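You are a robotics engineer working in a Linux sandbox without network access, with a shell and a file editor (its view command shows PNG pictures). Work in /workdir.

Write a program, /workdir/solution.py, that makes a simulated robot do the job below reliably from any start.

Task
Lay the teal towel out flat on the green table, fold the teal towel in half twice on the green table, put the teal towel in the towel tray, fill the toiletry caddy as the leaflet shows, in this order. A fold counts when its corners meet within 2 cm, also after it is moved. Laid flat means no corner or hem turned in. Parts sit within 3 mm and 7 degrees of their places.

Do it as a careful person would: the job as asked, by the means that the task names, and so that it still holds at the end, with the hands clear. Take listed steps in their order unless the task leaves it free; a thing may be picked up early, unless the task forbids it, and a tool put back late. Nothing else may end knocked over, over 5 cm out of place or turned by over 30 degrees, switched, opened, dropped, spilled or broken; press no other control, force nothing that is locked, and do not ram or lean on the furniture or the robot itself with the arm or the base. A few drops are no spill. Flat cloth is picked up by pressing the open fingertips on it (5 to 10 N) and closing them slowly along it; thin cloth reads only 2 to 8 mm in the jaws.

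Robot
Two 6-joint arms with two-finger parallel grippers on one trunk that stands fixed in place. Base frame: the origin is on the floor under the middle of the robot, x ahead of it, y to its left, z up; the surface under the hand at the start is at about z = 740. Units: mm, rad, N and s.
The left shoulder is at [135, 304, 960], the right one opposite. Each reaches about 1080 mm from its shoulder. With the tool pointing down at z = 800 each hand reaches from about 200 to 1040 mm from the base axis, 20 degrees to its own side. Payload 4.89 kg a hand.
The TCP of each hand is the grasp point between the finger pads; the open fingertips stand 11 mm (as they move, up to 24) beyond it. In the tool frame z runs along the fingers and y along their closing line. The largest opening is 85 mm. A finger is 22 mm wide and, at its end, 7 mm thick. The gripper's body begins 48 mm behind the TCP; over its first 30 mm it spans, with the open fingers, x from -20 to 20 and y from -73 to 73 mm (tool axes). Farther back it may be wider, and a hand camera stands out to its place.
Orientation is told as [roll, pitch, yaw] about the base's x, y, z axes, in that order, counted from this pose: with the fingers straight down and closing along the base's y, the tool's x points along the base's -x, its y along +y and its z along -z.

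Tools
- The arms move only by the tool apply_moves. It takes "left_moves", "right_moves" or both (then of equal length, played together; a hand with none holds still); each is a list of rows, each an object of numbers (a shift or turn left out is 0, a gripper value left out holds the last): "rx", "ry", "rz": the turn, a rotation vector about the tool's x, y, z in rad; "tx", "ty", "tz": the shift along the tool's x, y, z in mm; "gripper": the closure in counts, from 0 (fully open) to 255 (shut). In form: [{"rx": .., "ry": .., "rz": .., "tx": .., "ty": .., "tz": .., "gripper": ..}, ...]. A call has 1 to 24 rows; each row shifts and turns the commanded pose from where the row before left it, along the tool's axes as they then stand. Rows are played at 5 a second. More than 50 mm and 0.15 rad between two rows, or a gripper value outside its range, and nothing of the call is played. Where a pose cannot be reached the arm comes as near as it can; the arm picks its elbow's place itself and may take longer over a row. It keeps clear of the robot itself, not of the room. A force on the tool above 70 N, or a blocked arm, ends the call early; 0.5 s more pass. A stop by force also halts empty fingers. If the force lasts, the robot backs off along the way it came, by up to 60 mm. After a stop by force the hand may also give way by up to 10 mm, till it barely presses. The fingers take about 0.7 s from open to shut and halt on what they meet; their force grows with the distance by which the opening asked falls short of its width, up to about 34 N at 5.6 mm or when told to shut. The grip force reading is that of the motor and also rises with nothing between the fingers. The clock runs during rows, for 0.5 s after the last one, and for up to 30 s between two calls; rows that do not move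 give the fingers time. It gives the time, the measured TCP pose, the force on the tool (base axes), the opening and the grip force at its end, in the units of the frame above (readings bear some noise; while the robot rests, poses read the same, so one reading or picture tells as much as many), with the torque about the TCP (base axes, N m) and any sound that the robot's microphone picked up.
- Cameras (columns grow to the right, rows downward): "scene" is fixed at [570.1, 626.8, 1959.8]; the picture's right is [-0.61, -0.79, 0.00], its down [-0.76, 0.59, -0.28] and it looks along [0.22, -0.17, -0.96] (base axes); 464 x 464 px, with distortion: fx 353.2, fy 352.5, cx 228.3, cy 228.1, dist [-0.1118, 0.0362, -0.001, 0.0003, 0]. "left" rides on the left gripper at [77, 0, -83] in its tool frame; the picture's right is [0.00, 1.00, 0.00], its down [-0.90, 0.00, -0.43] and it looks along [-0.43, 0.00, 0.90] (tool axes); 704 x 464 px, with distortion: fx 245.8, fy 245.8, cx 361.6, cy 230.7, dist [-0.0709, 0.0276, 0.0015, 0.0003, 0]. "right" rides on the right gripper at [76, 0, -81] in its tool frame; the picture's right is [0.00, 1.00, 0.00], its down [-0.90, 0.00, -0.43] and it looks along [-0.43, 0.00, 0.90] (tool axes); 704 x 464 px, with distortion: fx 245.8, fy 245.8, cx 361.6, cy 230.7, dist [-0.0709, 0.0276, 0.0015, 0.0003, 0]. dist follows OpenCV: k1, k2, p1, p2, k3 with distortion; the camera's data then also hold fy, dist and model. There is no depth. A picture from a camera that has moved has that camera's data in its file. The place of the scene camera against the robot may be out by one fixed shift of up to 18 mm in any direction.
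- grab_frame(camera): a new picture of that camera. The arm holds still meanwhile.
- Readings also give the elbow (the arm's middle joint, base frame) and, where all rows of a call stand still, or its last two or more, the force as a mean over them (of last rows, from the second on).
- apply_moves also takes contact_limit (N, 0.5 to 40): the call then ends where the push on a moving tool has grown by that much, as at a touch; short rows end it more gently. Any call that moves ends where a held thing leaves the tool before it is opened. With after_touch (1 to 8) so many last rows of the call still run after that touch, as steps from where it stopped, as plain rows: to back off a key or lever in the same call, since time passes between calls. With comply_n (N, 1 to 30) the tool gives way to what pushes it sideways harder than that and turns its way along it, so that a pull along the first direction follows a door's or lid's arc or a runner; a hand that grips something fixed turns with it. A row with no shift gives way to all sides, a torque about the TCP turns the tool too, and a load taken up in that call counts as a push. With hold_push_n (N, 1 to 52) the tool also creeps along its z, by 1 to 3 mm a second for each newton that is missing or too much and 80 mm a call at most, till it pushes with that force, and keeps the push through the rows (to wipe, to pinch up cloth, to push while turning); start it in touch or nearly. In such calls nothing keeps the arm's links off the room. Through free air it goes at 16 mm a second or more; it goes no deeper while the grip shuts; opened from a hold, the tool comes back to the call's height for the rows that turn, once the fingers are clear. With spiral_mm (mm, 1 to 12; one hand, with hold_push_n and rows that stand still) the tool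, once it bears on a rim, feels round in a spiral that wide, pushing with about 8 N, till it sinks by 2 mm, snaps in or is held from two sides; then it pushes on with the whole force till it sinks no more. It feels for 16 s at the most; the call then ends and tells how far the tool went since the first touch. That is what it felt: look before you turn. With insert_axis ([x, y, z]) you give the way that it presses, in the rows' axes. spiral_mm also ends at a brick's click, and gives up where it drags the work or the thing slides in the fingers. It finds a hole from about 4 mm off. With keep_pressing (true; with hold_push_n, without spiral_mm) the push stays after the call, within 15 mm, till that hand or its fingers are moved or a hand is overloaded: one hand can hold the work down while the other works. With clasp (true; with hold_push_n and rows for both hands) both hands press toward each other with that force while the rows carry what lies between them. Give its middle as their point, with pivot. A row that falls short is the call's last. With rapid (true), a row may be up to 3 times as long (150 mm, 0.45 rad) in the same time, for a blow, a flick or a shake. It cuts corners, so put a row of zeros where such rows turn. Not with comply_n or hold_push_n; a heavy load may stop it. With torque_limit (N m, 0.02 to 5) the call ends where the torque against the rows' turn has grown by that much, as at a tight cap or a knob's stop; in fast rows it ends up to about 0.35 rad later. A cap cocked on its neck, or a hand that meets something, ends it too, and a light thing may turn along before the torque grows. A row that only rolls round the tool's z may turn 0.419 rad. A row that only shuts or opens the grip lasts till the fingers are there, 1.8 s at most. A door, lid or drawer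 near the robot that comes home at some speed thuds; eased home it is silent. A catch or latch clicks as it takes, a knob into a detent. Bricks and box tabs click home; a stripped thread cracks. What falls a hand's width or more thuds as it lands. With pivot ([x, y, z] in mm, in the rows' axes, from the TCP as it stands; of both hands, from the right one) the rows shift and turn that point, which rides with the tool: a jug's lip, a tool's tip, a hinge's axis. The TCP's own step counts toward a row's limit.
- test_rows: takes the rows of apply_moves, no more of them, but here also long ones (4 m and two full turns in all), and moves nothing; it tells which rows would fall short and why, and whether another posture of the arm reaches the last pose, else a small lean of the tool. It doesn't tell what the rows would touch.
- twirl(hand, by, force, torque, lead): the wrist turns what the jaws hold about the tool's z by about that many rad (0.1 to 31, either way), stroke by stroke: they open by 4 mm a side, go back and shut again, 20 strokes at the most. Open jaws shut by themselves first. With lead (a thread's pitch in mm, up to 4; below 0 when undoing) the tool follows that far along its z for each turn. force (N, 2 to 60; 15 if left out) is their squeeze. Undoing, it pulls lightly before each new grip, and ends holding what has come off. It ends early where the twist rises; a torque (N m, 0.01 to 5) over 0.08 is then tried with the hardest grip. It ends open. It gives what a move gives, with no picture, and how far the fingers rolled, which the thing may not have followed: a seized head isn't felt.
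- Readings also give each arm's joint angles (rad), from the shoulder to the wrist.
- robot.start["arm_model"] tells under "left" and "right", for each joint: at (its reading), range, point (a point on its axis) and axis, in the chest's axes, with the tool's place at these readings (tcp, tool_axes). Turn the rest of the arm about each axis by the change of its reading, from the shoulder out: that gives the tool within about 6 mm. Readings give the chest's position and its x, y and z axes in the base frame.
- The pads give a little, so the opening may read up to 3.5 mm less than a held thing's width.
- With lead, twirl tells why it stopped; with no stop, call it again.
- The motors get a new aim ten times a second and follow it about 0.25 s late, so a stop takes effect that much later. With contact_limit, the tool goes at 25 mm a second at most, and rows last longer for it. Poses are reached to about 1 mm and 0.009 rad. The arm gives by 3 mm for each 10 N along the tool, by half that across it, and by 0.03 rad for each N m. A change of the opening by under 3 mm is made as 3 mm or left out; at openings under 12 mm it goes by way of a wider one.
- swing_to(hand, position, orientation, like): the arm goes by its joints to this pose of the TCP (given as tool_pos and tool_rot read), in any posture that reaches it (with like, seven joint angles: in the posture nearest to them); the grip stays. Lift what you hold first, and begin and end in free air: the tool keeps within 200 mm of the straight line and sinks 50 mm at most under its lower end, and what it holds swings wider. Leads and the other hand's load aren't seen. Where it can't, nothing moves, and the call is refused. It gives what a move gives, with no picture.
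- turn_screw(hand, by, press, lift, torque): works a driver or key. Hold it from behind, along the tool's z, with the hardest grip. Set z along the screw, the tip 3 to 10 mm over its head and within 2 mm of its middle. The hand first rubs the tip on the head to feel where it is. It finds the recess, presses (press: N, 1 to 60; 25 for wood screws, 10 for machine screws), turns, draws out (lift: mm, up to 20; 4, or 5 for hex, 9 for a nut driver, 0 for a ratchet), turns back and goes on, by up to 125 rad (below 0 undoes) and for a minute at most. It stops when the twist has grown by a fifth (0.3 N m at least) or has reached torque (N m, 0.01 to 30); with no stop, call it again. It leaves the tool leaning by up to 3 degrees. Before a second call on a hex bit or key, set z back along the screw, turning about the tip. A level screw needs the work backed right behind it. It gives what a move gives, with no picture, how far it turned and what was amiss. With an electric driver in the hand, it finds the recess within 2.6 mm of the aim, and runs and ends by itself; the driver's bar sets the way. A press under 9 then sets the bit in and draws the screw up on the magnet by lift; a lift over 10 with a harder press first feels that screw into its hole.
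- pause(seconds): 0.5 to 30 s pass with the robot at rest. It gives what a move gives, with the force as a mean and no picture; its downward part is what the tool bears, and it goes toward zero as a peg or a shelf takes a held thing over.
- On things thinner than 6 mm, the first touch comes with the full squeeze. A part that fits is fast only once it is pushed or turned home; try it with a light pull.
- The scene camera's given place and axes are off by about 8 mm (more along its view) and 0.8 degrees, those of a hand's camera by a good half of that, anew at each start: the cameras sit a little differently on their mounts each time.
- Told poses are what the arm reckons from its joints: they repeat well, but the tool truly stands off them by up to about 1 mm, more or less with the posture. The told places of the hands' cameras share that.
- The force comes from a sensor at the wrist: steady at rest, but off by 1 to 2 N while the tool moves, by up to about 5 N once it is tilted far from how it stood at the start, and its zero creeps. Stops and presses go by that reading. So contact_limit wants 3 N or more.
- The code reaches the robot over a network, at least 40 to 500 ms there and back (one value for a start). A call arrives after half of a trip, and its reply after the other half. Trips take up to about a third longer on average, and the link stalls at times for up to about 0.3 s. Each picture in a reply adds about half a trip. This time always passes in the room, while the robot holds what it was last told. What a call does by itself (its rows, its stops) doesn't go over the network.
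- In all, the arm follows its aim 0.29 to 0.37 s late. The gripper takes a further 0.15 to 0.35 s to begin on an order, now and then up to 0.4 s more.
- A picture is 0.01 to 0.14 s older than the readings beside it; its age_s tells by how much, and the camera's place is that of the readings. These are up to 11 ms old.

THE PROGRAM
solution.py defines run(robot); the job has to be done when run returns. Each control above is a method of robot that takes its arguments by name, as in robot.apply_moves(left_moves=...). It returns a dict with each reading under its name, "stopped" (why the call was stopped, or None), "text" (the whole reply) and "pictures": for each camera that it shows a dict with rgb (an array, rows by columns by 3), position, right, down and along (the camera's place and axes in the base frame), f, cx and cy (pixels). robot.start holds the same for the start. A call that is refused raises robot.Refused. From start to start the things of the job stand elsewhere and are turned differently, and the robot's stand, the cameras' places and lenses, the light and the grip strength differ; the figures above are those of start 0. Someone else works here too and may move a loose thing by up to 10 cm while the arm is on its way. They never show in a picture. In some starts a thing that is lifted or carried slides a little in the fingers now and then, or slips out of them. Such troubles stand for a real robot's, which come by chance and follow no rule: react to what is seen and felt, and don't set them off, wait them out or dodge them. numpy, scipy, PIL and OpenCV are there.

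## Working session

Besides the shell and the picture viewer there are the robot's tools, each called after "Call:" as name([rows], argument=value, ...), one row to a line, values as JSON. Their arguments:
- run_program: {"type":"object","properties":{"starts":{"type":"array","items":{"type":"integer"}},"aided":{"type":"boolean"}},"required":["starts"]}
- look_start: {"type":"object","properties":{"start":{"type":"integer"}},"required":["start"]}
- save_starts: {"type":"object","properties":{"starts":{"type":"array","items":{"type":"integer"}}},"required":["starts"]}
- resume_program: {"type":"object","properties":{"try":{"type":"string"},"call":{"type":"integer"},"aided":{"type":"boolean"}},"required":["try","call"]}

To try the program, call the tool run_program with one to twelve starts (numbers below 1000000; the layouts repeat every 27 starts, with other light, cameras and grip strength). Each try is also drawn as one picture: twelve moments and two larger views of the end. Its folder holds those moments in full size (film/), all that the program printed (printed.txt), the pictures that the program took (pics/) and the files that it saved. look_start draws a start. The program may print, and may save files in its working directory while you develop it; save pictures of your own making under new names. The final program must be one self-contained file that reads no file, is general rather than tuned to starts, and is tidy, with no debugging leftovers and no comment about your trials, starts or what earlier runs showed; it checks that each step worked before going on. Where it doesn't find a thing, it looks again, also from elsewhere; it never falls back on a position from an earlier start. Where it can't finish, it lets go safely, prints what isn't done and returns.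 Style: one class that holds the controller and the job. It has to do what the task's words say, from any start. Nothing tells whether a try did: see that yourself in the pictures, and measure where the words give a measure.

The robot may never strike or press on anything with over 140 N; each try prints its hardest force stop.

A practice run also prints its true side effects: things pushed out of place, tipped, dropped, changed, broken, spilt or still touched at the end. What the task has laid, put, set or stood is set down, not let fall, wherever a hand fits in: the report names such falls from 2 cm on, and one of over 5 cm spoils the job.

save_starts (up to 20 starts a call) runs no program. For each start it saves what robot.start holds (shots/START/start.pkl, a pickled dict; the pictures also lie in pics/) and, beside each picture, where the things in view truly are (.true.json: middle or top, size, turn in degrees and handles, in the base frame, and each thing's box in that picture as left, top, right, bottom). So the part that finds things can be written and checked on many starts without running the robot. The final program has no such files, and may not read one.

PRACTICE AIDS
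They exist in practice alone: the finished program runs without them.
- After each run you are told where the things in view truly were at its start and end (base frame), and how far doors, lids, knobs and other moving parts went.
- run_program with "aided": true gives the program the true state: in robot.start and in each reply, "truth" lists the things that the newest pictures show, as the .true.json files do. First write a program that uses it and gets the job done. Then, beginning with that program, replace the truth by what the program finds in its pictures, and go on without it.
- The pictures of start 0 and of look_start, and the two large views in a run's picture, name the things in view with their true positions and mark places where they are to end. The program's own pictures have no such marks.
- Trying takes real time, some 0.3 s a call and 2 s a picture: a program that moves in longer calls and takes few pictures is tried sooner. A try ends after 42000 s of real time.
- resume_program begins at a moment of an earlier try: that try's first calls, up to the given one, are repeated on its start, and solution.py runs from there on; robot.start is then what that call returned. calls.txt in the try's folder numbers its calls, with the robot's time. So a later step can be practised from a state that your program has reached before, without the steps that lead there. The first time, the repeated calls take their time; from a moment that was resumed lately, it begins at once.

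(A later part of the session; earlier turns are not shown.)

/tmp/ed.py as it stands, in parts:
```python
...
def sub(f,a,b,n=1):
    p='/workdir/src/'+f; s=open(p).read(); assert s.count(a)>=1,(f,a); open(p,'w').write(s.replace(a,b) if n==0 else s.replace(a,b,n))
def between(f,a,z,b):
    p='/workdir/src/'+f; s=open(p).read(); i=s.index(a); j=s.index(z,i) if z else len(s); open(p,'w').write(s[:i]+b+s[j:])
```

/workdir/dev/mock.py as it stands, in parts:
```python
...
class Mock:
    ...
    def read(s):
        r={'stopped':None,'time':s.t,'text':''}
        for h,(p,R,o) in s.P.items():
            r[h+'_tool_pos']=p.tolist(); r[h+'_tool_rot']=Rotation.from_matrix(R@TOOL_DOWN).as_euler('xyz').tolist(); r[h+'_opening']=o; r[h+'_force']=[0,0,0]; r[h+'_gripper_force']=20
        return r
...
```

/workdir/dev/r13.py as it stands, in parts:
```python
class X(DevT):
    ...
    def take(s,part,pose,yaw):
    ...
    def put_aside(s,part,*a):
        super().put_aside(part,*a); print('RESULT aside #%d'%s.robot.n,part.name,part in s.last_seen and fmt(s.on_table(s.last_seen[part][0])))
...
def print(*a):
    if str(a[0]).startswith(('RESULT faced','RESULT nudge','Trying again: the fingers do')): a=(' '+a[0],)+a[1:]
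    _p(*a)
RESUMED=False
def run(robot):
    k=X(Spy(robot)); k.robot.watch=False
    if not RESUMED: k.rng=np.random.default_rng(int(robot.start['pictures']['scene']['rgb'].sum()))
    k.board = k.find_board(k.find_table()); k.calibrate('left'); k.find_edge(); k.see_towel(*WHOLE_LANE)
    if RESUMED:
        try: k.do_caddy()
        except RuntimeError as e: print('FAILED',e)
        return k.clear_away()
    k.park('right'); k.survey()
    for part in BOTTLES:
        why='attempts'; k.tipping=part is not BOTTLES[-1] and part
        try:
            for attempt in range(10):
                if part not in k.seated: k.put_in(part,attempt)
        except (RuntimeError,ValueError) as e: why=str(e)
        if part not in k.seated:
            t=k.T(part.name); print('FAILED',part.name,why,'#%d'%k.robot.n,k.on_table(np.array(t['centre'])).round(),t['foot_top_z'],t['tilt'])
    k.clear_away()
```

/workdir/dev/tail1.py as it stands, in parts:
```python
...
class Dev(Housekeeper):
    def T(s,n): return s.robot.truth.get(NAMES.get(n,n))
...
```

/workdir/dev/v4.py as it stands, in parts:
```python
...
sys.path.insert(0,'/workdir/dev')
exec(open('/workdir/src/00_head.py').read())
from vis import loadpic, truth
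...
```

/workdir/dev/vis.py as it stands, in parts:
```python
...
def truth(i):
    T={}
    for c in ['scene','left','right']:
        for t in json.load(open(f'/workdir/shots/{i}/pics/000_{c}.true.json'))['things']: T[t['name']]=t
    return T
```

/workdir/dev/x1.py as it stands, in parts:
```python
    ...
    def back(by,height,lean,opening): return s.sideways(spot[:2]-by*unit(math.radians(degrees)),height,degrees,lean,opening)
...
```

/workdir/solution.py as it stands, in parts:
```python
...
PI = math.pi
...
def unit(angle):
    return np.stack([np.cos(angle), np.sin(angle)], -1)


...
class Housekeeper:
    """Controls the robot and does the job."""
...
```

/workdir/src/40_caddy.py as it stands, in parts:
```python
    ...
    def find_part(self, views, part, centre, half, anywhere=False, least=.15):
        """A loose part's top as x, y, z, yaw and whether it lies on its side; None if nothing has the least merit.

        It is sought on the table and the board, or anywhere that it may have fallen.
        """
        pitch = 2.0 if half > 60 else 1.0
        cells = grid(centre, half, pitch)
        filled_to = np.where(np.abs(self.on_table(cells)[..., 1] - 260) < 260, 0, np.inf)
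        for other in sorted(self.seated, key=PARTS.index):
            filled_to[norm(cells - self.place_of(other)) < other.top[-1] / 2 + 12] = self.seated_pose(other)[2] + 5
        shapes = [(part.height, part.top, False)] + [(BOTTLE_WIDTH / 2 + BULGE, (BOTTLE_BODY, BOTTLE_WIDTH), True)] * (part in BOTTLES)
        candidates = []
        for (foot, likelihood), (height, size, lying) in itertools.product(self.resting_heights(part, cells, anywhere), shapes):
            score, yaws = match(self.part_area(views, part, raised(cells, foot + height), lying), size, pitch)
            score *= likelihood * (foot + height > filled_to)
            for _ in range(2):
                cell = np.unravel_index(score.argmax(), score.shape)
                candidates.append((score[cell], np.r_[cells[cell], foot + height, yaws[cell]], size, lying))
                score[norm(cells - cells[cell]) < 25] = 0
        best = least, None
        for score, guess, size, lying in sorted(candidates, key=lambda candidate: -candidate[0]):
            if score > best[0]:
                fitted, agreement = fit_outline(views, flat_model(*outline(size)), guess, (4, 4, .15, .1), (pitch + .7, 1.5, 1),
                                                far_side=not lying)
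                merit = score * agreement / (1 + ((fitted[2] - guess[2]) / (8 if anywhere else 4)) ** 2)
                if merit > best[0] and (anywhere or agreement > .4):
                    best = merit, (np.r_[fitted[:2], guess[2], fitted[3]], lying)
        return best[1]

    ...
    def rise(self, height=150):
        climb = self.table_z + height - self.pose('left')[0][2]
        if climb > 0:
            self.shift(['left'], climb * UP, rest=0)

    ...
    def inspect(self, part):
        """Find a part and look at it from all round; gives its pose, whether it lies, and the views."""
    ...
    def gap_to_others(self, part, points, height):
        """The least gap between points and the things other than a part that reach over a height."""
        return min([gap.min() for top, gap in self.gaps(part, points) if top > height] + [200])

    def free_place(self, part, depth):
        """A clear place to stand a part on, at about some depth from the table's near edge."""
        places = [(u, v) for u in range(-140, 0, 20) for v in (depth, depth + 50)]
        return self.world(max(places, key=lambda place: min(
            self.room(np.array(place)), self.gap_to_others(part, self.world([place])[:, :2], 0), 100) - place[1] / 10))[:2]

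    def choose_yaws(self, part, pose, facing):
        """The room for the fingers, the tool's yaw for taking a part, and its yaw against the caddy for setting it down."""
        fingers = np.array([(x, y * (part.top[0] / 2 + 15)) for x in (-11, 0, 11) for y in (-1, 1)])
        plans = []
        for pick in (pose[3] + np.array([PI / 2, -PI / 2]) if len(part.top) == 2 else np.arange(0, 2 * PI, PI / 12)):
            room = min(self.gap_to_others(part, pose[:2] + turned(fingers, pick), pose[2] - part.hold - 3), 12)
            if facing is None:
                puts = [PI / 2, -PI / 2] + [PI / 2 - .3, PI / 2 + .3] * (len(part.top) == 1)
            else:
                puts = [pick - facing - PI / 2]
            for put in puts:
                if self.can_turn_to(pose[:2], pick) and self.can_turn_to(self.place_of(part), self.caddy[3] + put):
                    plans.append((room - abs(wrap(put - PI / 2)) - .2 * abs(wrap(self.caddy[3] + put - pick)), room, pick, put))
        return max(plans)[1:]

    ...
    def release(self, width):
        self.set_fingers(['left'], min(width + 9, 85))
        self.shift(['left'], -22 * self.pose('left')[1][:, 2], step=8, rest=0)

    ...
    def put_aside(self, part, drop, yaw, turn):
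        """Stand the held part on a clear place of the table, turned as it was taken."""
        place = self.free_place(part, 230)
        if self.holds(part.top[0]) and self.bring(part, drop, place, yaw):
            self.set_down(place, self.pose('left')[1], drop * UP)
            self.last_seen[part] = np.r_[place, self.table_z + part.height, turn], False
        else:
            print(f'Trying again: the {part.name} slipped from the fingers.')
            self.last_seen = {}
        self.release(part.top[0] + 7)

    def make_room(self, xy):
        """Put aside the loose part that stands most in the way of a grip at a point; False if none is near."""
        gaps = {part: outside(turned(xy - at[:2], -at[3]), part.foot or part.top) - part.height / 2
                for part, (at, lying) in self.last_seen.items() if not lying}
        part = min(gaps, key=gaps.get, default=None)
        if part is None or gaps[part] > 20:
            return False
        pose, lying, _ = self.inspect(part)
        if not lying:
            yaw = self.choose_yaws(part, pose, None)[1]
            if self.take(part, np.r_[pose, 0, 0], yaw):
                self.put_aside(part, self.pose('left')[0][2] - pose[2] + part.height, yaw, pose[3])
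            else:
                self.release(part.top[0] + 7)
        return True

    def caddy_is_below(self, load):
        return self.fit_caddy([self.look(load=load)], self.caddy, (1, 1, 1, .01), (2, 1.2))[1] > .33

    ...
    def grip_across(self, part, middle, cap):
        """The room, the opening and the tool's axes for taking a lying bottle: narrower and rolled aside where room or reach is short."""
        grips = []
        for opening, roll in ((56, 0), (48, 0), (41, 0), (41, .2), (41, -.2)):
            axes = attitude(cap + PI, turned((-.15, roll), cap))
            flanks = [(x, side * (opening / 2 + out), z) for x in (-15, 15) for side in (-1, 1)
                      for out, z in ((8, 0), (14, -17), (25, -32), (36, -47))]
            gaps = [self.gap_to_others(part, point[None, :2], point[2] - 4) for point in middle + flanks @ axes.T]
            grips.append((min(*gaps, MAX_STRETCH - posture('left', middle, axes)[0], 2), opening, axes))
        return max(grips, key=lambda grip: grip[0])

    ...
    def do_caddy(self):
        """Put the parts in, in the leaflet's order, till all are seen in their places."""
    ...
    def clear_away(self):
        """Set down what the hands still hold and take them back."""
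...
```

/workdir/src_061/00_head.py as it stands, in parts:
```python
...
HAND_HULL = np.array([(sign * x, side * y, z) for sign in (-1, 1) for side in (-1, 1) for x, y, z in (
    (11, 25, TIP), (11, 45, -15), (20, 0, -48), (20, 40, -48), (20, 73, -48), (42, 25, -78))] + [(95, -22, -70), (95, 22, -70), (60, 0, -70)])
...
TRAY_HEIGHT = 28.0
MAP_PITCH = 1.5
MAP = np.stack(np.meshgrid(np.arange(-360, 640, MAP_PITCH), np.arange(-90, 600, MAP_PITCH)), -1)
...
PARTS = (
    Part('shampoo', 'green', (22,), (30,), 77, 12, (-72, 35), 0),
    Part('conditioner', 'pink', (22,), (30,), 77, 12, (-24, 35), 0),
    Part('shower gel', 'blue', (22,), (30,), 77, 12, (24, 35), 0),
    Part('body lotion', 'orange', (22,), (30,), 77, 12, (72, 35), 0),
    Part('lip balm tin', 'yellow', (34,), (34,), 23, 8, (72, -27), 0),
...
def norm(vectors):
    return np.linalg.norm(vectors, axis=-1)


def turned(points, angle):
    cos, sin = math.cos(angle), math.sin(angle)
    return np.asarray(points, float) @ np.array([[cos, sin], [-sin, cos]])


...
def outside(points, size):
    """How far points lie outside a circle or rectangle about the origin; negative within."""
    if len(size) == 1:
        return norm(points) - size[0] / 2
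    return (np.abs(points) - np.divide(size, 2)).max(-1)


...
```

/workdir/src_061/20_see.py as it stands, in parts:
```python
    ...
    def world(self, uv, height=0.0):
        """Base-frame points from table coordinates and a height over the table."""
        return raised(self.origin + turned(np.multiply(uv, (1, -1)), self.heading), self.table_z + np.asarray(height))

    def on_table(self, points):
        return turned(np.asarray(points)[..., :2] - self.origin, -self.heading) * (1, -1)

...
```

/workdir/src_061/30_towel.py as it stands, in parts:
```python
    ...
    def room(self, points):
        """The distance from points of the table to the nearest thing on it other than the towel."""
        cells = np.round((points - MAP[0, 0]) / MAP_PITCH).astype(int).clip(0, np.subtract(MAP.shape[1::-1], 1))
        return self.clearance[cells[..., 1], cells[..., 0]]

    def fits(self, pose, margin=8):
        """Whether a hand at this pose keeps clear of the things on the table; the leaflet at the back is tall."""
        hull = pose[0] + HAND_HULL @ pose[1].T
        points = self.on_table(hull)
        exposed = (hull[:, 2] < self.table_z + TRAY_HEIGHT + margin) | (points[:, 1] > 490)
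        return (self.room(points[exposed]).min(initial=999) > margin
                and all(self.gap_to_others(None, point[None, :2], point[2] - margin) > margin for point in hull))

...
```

View /tmp/a.png

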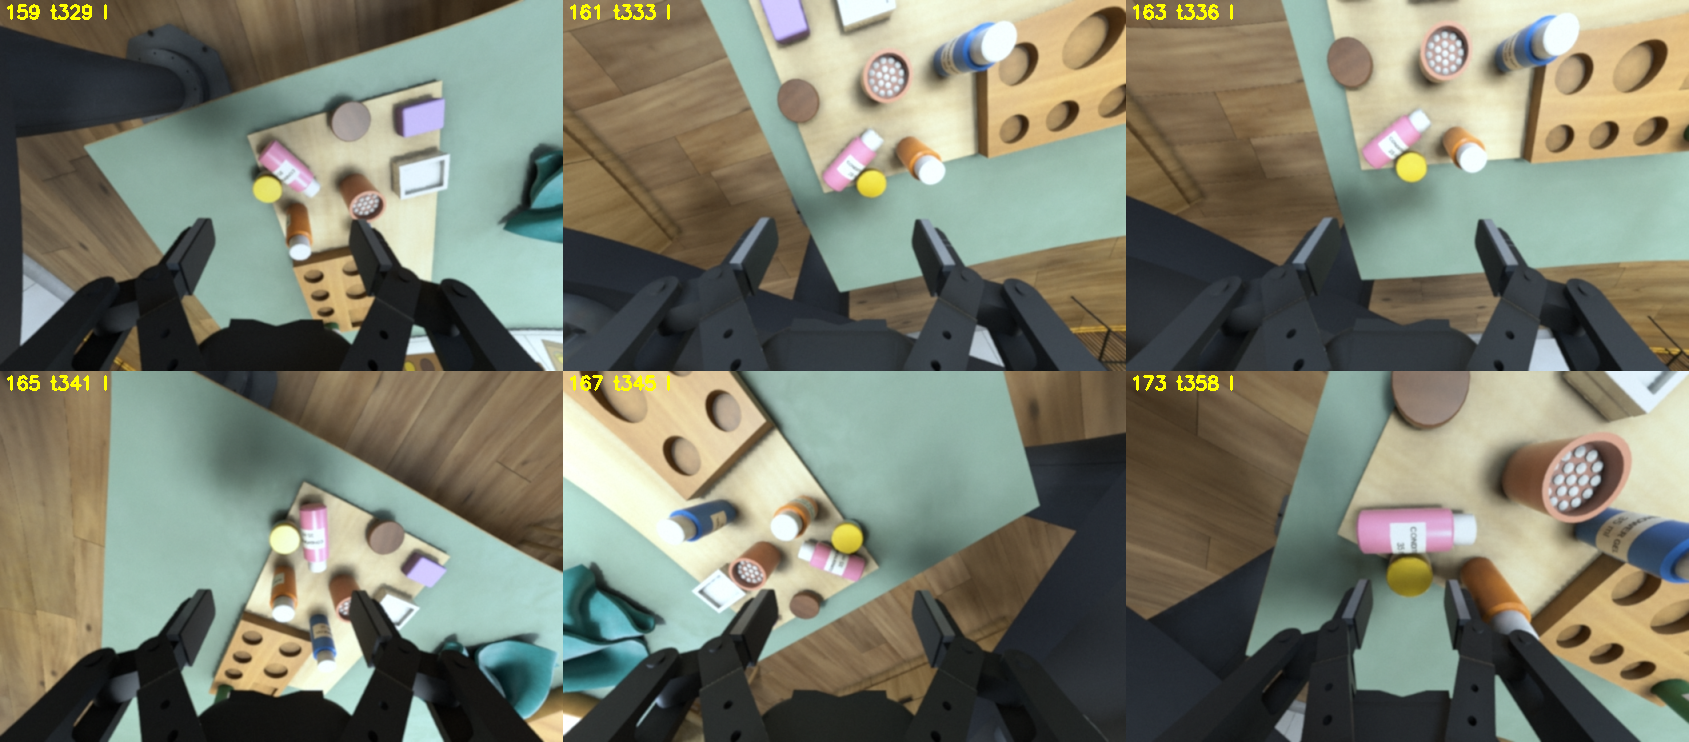

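View /tmp/b.png

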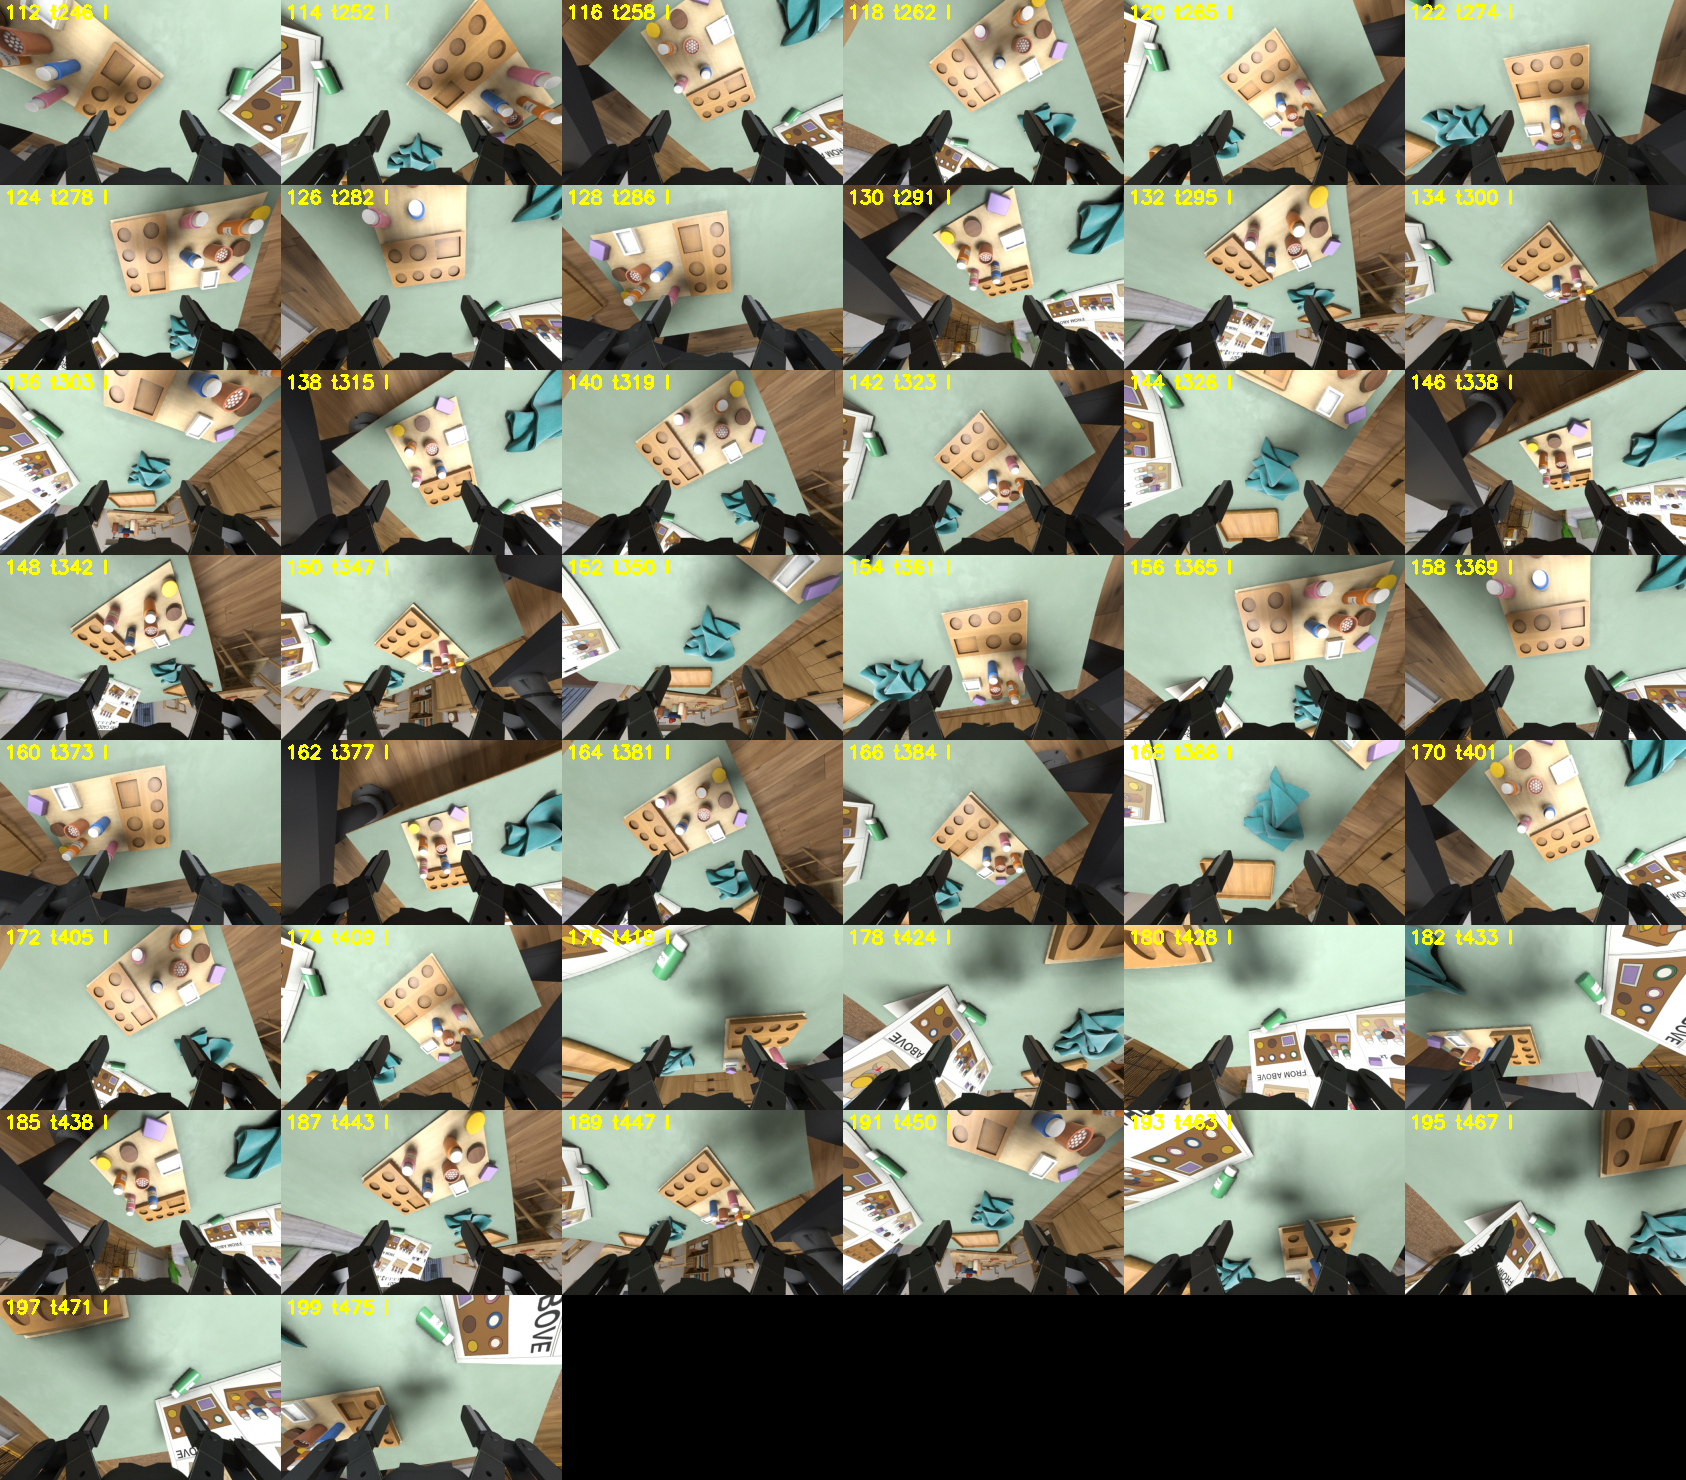

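```bash
cd /workdir && python3 - <<'E'
exec(open('/tmp/ed.py').read())
f='40_caddy.py'
between(f,'    def free_place','    def choose_yaws','''    def free_place(self, part, depth):
        """Reserve a clear place to stand a part on, at about some depth from the table's near edge."""
        def merit(place):
            gaps = [norm(place - at) - 20 for other, at in self.reserved.items() if other is not part and other not in self.seated]
            return min(*gaps, self.room(place), self.gap_to_others(part, self.world([place])[:, :2], 0), 100) - place[1] / 10

        self.reserved[part] = max((np.array([u, v]) for u in range(-140, 0, 20) for v in (depth, depth + 50)), key=merit)
        return self.world(self.reserved[part])[:2]

''')
sub('00_head.py','''        self.last_seen = {}
''','''        self.last_seen = {}
        self.reserved = {}
''')
between(f,'    def make_room','    def caddy_is_below','''    def make_room(self, xy):
        """Put aside one of the loose parts that stand in the way of a grip at a point; False if there is none to take."""
        gaps = {part: outside(turned(xy - at[:2], -at[3]), part.foot or part.top) - part.height / 2
                for part, (at, lying) in self.last_seen.items() if not lying}
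        for part in sorted((part for part in gaps if gaps[part] < 20), key=gaps.get):
            pose, lying, _ = self.inspect(part)
            yaw = self.choose_yaws(part, pose, None)[1]
            if not lying and self.take(part, np.r_[pose, 0, 0], yaw):
                self.put_aside(part, self.pose('left')[0][2] - pose[2] + part.height, yaw, pose[3])
                return True
            self.release(part.top[0] + 7)
        self.rise()
        return False

''')
sub(f,'''        filled_to = np.where(np.abs(self.on_table(cells)[..., 1] - 260) < 260, 0, np.inf)
''','''        uv = self.on_table(cells)
        filled_to = np.where((uv[..., 1] > 0) & (uv[..., 1] < 620) & (self.gap_to_leaflet(uv) > 0), 0, np.inf)
''')
sub(f,'''            gaps = [self.gap_to_others(part, point[None, :2], point[2] - 4) for point in middle + flanks @ axes.T]
''','''            points = middle + flanks @ axes.T
            gaps = [self.gap_to_others(part, point[None, :2], point[2] - 4) for point in points]
            gaps += list(self.gap_to_leaflet(self.on_table(points)))
''')
sub('30_towel.py','''    def fits(self, pose, margin=8):
        """Whether a hand at this pose keeps clear of the things on the table; the leaflet at the back is tall."""
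        hull = pose[0] + HAND_HULL @ pose[1].T
        points = self.on_table(hull)
        exposed = (hull[:, 2] < self.table_z + TRAY_HEIGHT + margin) | (points[:, 1] > 490)
        return (self.room(points[exposed]).min(initial=999) > margin
''','''    def gap_to_leaflet(self, points):
        """The distance from points of the table to the tall leaflet that stands at its back."""
        return np.where(points[..., 1] > 490, self.room(points), 999)

    def fits(self, pose, margin=8):
        """Whether a hand at this pose keeps clear of the things on the table."""
        hull = pose[0] + HAND_HULL @ pose[1].T
        points = self.on_table(hull)
        low = hull[:, 2] < self.table_z + TRAY_HEIGHT + margin
        return (np.where(low, self.room(points), self.gap_to_leaflet(points)).min() > margin
''')
E
python3 - <<'E'
import re
p='/workdir/dev/r13.py'; s=open(p).read()
s=s.replace('RESUMED=False','RESUMED=True').replace('''    if RESUMED:
        try: k.do_caddy()
        except RuntimeError as e: print('FAILED',e)
        return k.clear_away()
''','''    if RESUMED:
        k.dropped=set(PARTS); t=k.T('shampoo'); near=norm(MAP-k.on_table(np.array(t['centre'])))<60; taken=k.clearance<0
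        if t['tilt']>30:
            foot=np.median([MAP[(taken[:,c]&(MAP[:,c,1]>490)).argmax(),c,1] for c in range(180,220)]); print('RESULT leaflet foot',foot)
            taken&=~(near&(MAP[...,1]<foot)&(MAP[...,1]>490)); k.clearance=MAP_PITCH*(ndimage.distance_transform_edt(~taken)-ndimage.distance_transform_edt(taken))
        else: k.seated.add(PARTS[0])
''')
open(p,'w').write(s)
E
bash dev/build.sh r13; python3 /tmp/m13.py 0 2 2>&1 | grep -v misplaced | head -30; cat dev/leaf.py | head -30
```

```text
0 board [-330.  217.] reach [707, 784]
Traceback (most recent call last):
  File "/tmp/m13.py", line 14, in <module>
    for a in range(5): k.last_seen[PARTS[0]]=(seen[PARTS[0]][0]-(0,25,48,0),True); k.stand_up(PARTS[0],seen[PARTS[0]][0]-(0,25,48,0),[],a)
                                                                                   ~~~~~~~~~~^^^^^^^^^^^^^^^^^^^^^^^^^^^^^^^^^^^^^^^^^^^^^
  File "/workdir/solution.py", line 1887, in stand_up
    n=s.robot.n; super().stand_up(part,*a); print('RESULT up #%d'%n,part.name[:5],s.g,'ok' if part in s.last_seen and not s.last_seen[part][1] else 'made room' if part in s.last_seen else 'MISS')
                 ~~~~~~~~~~~~~~~~^^^^^^^^^
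  File "/workdir/solution.py", line 1615, in stand_up
    place, toward = self.free_place(part, 100), self.heading - PI / 2
                    ~~~~~~~~~~~~~~~^^^^^^^^^^^
  File "/workdir/solution.py", line 1422, in free_place
    self.reserved[part] = max((np.array([u, v]) for u in range(-140, 0, 20) for v in (depth, depth + 50)), key=merit)
                          ~~~^^^^^^^^^^^^^^^^^^^^^^^^^^^^^^^^^^^^^^^^^^^^^^^^^^^^^^^^^^^^^^^^^^^^^^^^^^^^^^^^^^^^^^^^
  File "/workdir/solution.py", line 1419, in merit
    gaps = [norm(place - at) - 20 for other, at in self.reserved.items() if other is not part and other not in self.seated]
                                                   ^^^^^^^^^^^^^
AttributeError: 'X' object has no attribute 'reserved'
import sys; sys.path.insert(0,'/workdir/dev')
from labels import *
from vis import truth
import glob
ims=[np.array(Image.open(f'runs/022_start0/pics/{n}_left.png').convert('RGB')) for n in ('275','282','286','290')]
Image.fromarray(np.vstack([np.hstack(ims[:2]),np.hstack(ims[2:])])).save('/tmp/m.png')Traceback (most recent call last):
  File "<stdin>", line 13, in <module>
  File "<string>", line 3, in sub
AssertionError: ('00_head.py', '        self.last_seen = {}\n')
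```

```bash
cd /workdir && python3 - <<'E'
exec(open('/tmp/ed.py').read())
f='40_caddy.py'
sub('10_motion.py','''        self.last_seen = {}
''','''        self.last_seen = {}
        self.reserved = {}
''')
between(f,'    def make_room','    def caddy_is_below','''    def make_room(self, xy):
        """Put aside one of the loose parts that stand in the way of a grip at a point; False if there is none to take."""
        gaps = {part: outside(turned(xy - at[:2], -at[3]), part.foot or part.top) - part.height / 2
                for part, (at, lying) in self.last_seen.items() if not lying}
        for part in sorted((part for part in gaps if gaps[part] < 20), key=gaps.get):
            pose, lying, _ = self.inspect(part)
            yaw = self.choose_yaws(part, pose, None)[1]
            if not lying and self.take(part, np.r_[pose, 0, 0], yaw):
                self.put_aside(part, self.pose('left')[0][2] - pose[2] + part.height, yaw, pose[3])
                return True
            self.release(part.top[0] + 7)
        self.rise()
        return False

''')
sub(f,'''        filled_to = np.where(np.abs(self.on_table(cells)[..., 1] - 260) < 260, 0, np.inf)
''','''        uv = self.on_table(cells)
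        filled_to = np.where((uv[..., 1] > 0) & (uv[..., 1] < 590) & (self.gap_to_leaflet(uv) > -20), 0, np.inf)
''')
sub(f,'''            gaps = [self.gap_to_others(part, point[None, :2], point[2] - 4) for point in middle + flanks @ axes.T]
''','''            points = middle + flanks @ axes.T
            gaps = [self.gap_to_others(part, point[None, :2], point[2] - 4) for point in points]
            gaps += list(self.gap_to_leaflet(self.on_table(points)))
''')
sub('30_towel.py','''    def fits(self, pose, margin=8):
        """Whether a hand at this pose keeps clear of the things on the table; the leaflet at the back is tall."""
        hull = pose[0] + HAND_HULL @ pose[1].T
        points = self.on_table(hull)
        exposed = (hull[:, 2] < self.table_z + TRAY_HEIGHT + margin) | (points[:, 1] > 490)
        return (self.room(points[exposed]).min(initial=999) > margin
''','''    def gap_to_leaflet(self, points):
        """The distance from points of the table to the tall leaflet that stands at its back."""
        return np.where(points[..., 1] > 490, self.room(points), 999)

    def fits(self, pose, margin=8):
        """Whether a hand at this pose keeps clear of the things on the table."""
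        hull = pose[0] + HAND_HULL @ pose[1].T
        points = self.on_table(hull)
        low = hull[:, 2] < self.table_z + TRAY_HEIGHT + margin
        return (np.where(low, self.room(points), self.gap_to_leaflet(points)).min() > margin
''')
E
bash dev/build.sh r13; python3 /tmp/m13.py 0 2 2>&1 | grep -v misplaced | head -30; tail -22 dev/r13.py
```

```text
0 board [-330.  217.] reach [707, 784]
RESULT up #3 shamp room 2 o41 roll 0.0 z33/47 at (-277,231) ok
RESULT up #14 shamp room 2 o41 roll 0.0 z33/47 at (-277,231) ok
RESULT aside #39 shower gel (-120,230)
RESULT up #25 shamp room 2 o41 roll 0.0 z33/47 at (-277,231) made room
RESULT up #39 shamp room 2 o41 roll 0.0 z33/47 at (-277,231) ok
RESULT up #51 shamp room 2 o41 roll 0.0 z33/47 at (-277,231) ok
0 time 616
2 board [-330.  217.] reach [832, 885]
RESULT up #3 shamp room 2 o41 roll -0.2 z33/47 at (-277,231) ok
RESULT up #14 shamp room 2 o41 roll -0.2 z33/47 at (-277,231) ok
RESULT aside #39 conditioner (-120,230)
RESULT up #25 shamp room 2 o41 roll -0.2 z33/47 at (-277,231) made room
RESULT aside #56 shower gel (-20,280)
RESULT up #39 shamp room 2 o56 roll 0.0 z33/47 at (-277,231) made room
RESULT up #56 shamp room 2 o56 roll 0.0 z33/47 at (-277,231) ok
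2 time 666
    _p(*a)
RESUMED=True
def run(robot):
    k=X(Spy(robot)); k.robot.watch=False
    if not RESUMED: k.rng=np.random.default_rng(int(robot.start['pictures']['scene']['rgb'].sum()))
    k.board = k.find_board(k.find_table()); k.calibrate('left'); k.find_edge(); k.see_towel(*WHOLE_LANE)
    if RESUMED:
        k.dropped=set(PARTS); t=k.T('shampoo'); near=norm(MAP-k.on_table(np.array(t['centre'])))<60; taken=k.clearance<0
        if t['tilt']>30:
            foot=np.median([MAP[(taken[:,c]&(MAP[:,c,1]>490)).argmax(),c,1] for c in range(180,220)]); print('RESULT leaflet foot',foot)
            taken&=~(near&(MAP[...,1]<foot)&(MAP[...,1]>490)); k.clearance=MAP_PITCH*(ndimage.distance_transform_edt(~taken)-ndimage.distance_transform_edt(taken))
        else: k.seated.add(PARTS[0])
    k.park('right'); k.survey()
    for part in BOTTLES:
        why='attempts'; k.tipping=part is not BOTTLES[-1] and part
        try:
            for attempt in range(10):
                if part not in k.seated: k.put_in(part,attempt)
        except (RuntimeError,ValueError) as e: why=str(e)
        if part not in k.seated:
            t=k.T(part.name); print('FAILED',part.name,why,'#%d'%k.robot.n,k.on_table(np.array(t['centre'])).round(),t['foot_top_z'],t['tilt'])
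    k.clear_away()
```

Call:
resume_program(try="063_start38", call=112, aided=true)

```text
start 38: the program ran to its end; ended at 737 s after 231 calls; force stops 0; side effects: none; picture: runs/064_start38/film.png
truly, at the start (base frame, mm): teal towel middle [816.0, 455.0, 764.0], its own corners [[929.0, 456.0, 743.0], [792.0, 402.0, 742.0], [774.0, 332.0, 749.0], [836.0, 606.0, 746.0]], 26% lying open; green table top [958.0, 315.0, 740.0], turned -135.0 degrees; towel tray inside top [1066.0, 690.0, 746.0], turned -113.0 degrees; toiletry caddy middle [639.0, 138.0, 759.0], turned -140.0 degrees; shampoo bottle middle [618.0, 246.0, 787.0], turned 109.0 degrees; conditioner bottle middle [508.0, 172.0, 787.0], turned -140.0 degrees; shower gel bottle middle [569.0, 223.0, 787.0], turned -140.0 degrees; body lotion bottle middle [467.0, 261.0, 787.0], turned 103.0 degrees; soap dish middle [585.0, 327.0, 759.0], turned -140.0 degrees; lavender soap middle [523.0, 391.0, 758.0], turned -1.0 degrees; cotton bud pot middle [524.0, 277.0, 774.0], turned -140.0 degrees; pot lid middle [479.0, 331.0, 757.0], turned -140.0 degrees; lip balm tin middle [421.0, 295.0, 760.0], turned -13.0 degrees; toiletries board middle [570.0, 221.0, 744.0], turned -140.0 degrees
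truly, at the end (base frame, mm): teal towel middle [816.0, 455.0, 764.0], its own corners [[929.0, 456.0, 743.0], [792.0, 402.0, 742.0], [774.0, 332.0, 749.0], [836.0, 606.0, 746.0]], 26% lying open; green table top [958.0, 315.0, 740.0], turned -135.0 degrees; towel tray inside top [1066.0, 690.0, 746.0], turned -113.0 degrees; toiletry caddy middle [639.0, 138.0, 759.0], turned -140.0 degrees; shampoo bottle middle [717.0, 157.0, 797.0], turned -128.0 degrees; conditioner bottle middle [680.0, 127.0, 797.0], turned -142.0 degrees; shower gel bottle middle [643.0, 95.0, 797.0], turned -141.0 degrees; body lotion bottle middle [606.0, 65.0, 797.0], turned -139.0 degrees; soap dish middle [585.0, 327.0, 759.0], turned -140.0 degrees; lavender soap middle [523.0, 391.0, 758.0], turned -1.0 degrees; cotton bud pot middle [524.0, 277.0, 774.0], turned -140.0 degrees; pot lid middle [479.0, 331.0, 757.0], turned -140.0 degrees; lip balm tin middle [421.0, 295.0, 760.0], turned -13.0 degrees
RESULT leaflet foot 580.5
RESULT up #50 shamp room -4 o41 roll -0.2 z14/15 at (-163,559) ok
Trying again: the shower gel slipped from the fingers.
RESULT aside #142 shower gel False
RESULT up #160 showe room 2 o56 roll -0.0 z23/24 at (-392,206) ok
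```

Call:
resume_program(try="063_start36", call=153, aided=true)

```text
start 36: the program ran to its end; ended at 776 s after 223 calls; force stops 0; side effects: none; picture: runs/065_start36/film.png
truly, at the start (base frame, mm): teal towel middle [851.0, 349.0, 764.0], its own corners [[964.0, 350.0, 743.0], [827.0, 296.0, 742.0], [810.0, 226.0, 749.0], [872.0, 500.0, 746.0]], 26% lying open; green table top [993.0, 209.0, 740.0], turned -135.0 degrees; towel tray inside top [1063.0, 575.0, 746.0], turned -137.0 degrees; toiletry caddy middle [670.0, -3.0, 759.0], turned 135.0 degrees; shampoo bottle middle [670.0, 178.0, 787.0], turned -135.0 degrees; conditioner bottle middle [430.0, 167.0, 787.0], turned -70.0 degrees; shower gel bottle middle [614.0, 122.0, 787.0], turned -135.0 degrees; body lotion bottle middle [518.0, 103.0, 787.0], turned -35.0 degrees; soap dish middle [620.0, 227.0, 759.0], turned -135.0 degrees; lavender soap middle [571.0, 277.0, 758.0], turned -135.0 degrees; cotton bud pot middle [564.0, 171.0, 774.0], turned -135.0 degrees; pot lid middle [506.0, 235.0, 757.0], turned 156.0 degrees; lip balm tin middle [465.0, 124.0, 760.0], turned 33.0 degrees; toiletries board middle [615.0, 120.0, 744.0], turned -135.0 degrees
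truly, at the end (base frame, mm): teal towel middle [847.0, 349.0, 763.0], its own corners [[973.0, 367.0, 743.0], [820.0, 298.0, 743.0], [799.0, 228.0, 748.0], [872.0, 500.0, 746.0]], 27% lying open; green table top [993.0, 209.0, 740.0], turned -135.0 degrees; towel tray inside top [1063.0, 575.0, 746.0], turned -137.0 degrees; toiletry caddy middle [669.0, -3.0, 759.0], turned 135.0 degrees; shampoo bottle middle [696.0, -79.0, 797.0], turned 135.0 degrees; conditioner bottle middle [661.0, -45.0, 797.0], turned 133.0 degrees; shower gel bottle middle [627.0, -11.0, 797.0], turned 134.0 degrees; body lotion bottle middle [593.0, 23.0, 797.0], turned 134.0 degrees; soap dish middle [620.0, 227.0, 759.0], turned -135.0 degrees; lavender soap middle [571.0, 277.0, 758.0], turned -135.0 degrees; cotton bud pot middle [564.0, 171.0, 774.0], turned -135.0 degrees; pot lid middle [506.0, 235.0, 757.0], turned 156.0 degrees; lip balm tin middle [902.0, 289.0, 757.0], turned 41.0 degrees
RESULT aside #77 body lotion (-120,230)
RESULT up #42 condi room -12 o41 roll 0.2 z22/24 at (-417,96) made room
RESULT aside #111 lip balm tin (-20,280)
RESULT up #90 condi room -12 o41 roll 0.2 z22/24 at (-417,97) made room
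RESULT up #125 condi room 2 o56 roll -0.0 z22/24 at (-417,96) ok
```

```bash
cd /workdir && python3 - <<'E'
exec(open('/tmp/ed.py').read())
f='40_caddy.py'
sub(f,'''        filled_to = np.where((uv[..., 1] > 0) & (uv[..., 1] < 590) & (self.gap_to_leaflet(uv) > -20), 0, np.inf)
''','''        filled_to = np.where((uv[..., 1] > 0) & (self.gap_to_leaflet(uv) > -20), 0, np.inf)
''')
sub(f,'''            score *= likelihood * (foot + height > filled_to)
''','''            score *= likelihood * (foot + height > filled_to) * (uv[..., 1] < (590 if lying else 520))
''')
sub(f,'''        It is sought on the table and the board, or anywhere that it may have fallen.
''','''        It is sought on the table and the board, or anywhere that it may have fallen; a bottle may roll as far as the leaflet.
''')
E
sed -i 's/^RESUMED=True/RESUMED=False/' dev/r13.py; bash dev/build.sh r13; python3 /tmp/m13.py 0 2>&1 | tail -1
python3 - <<'E'
import sys; sys.path.insert(0,'/workdir'); sys.path.insert(0,'/workdir/dev')
import os; os.chdir('/tmp')
from solution import *
import builtins; print=builtins.print
from vis import truth
o=[]
for i in range(27):
    T=truth(i); k=Housekeeper.__new__(Housekeeper); k.heading=PI/4; k.table_z=740; k.origin=np.array(T['green table']['top'][:2])-421*unit(-PI/4)
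    t=T['toiletry caddy']; o.append(int(k.on_table(turned(np.array([(-1,-1),(-1,1),(1,1),(1,-1)])*(100,61),math.radians(t['yaw']))+t['centre'][:2])[:,1].max()))
print('caddy max v',o)
E
```

```text
0 time 616
caddy max v [385, 379, 422, 384, 385, 385, 385, 385, 385, 442, 388, 390, 387, 385, 385, 417, 412, 385, 385, 389, 389, 385, 435, 385, 385, 385, 385]
```

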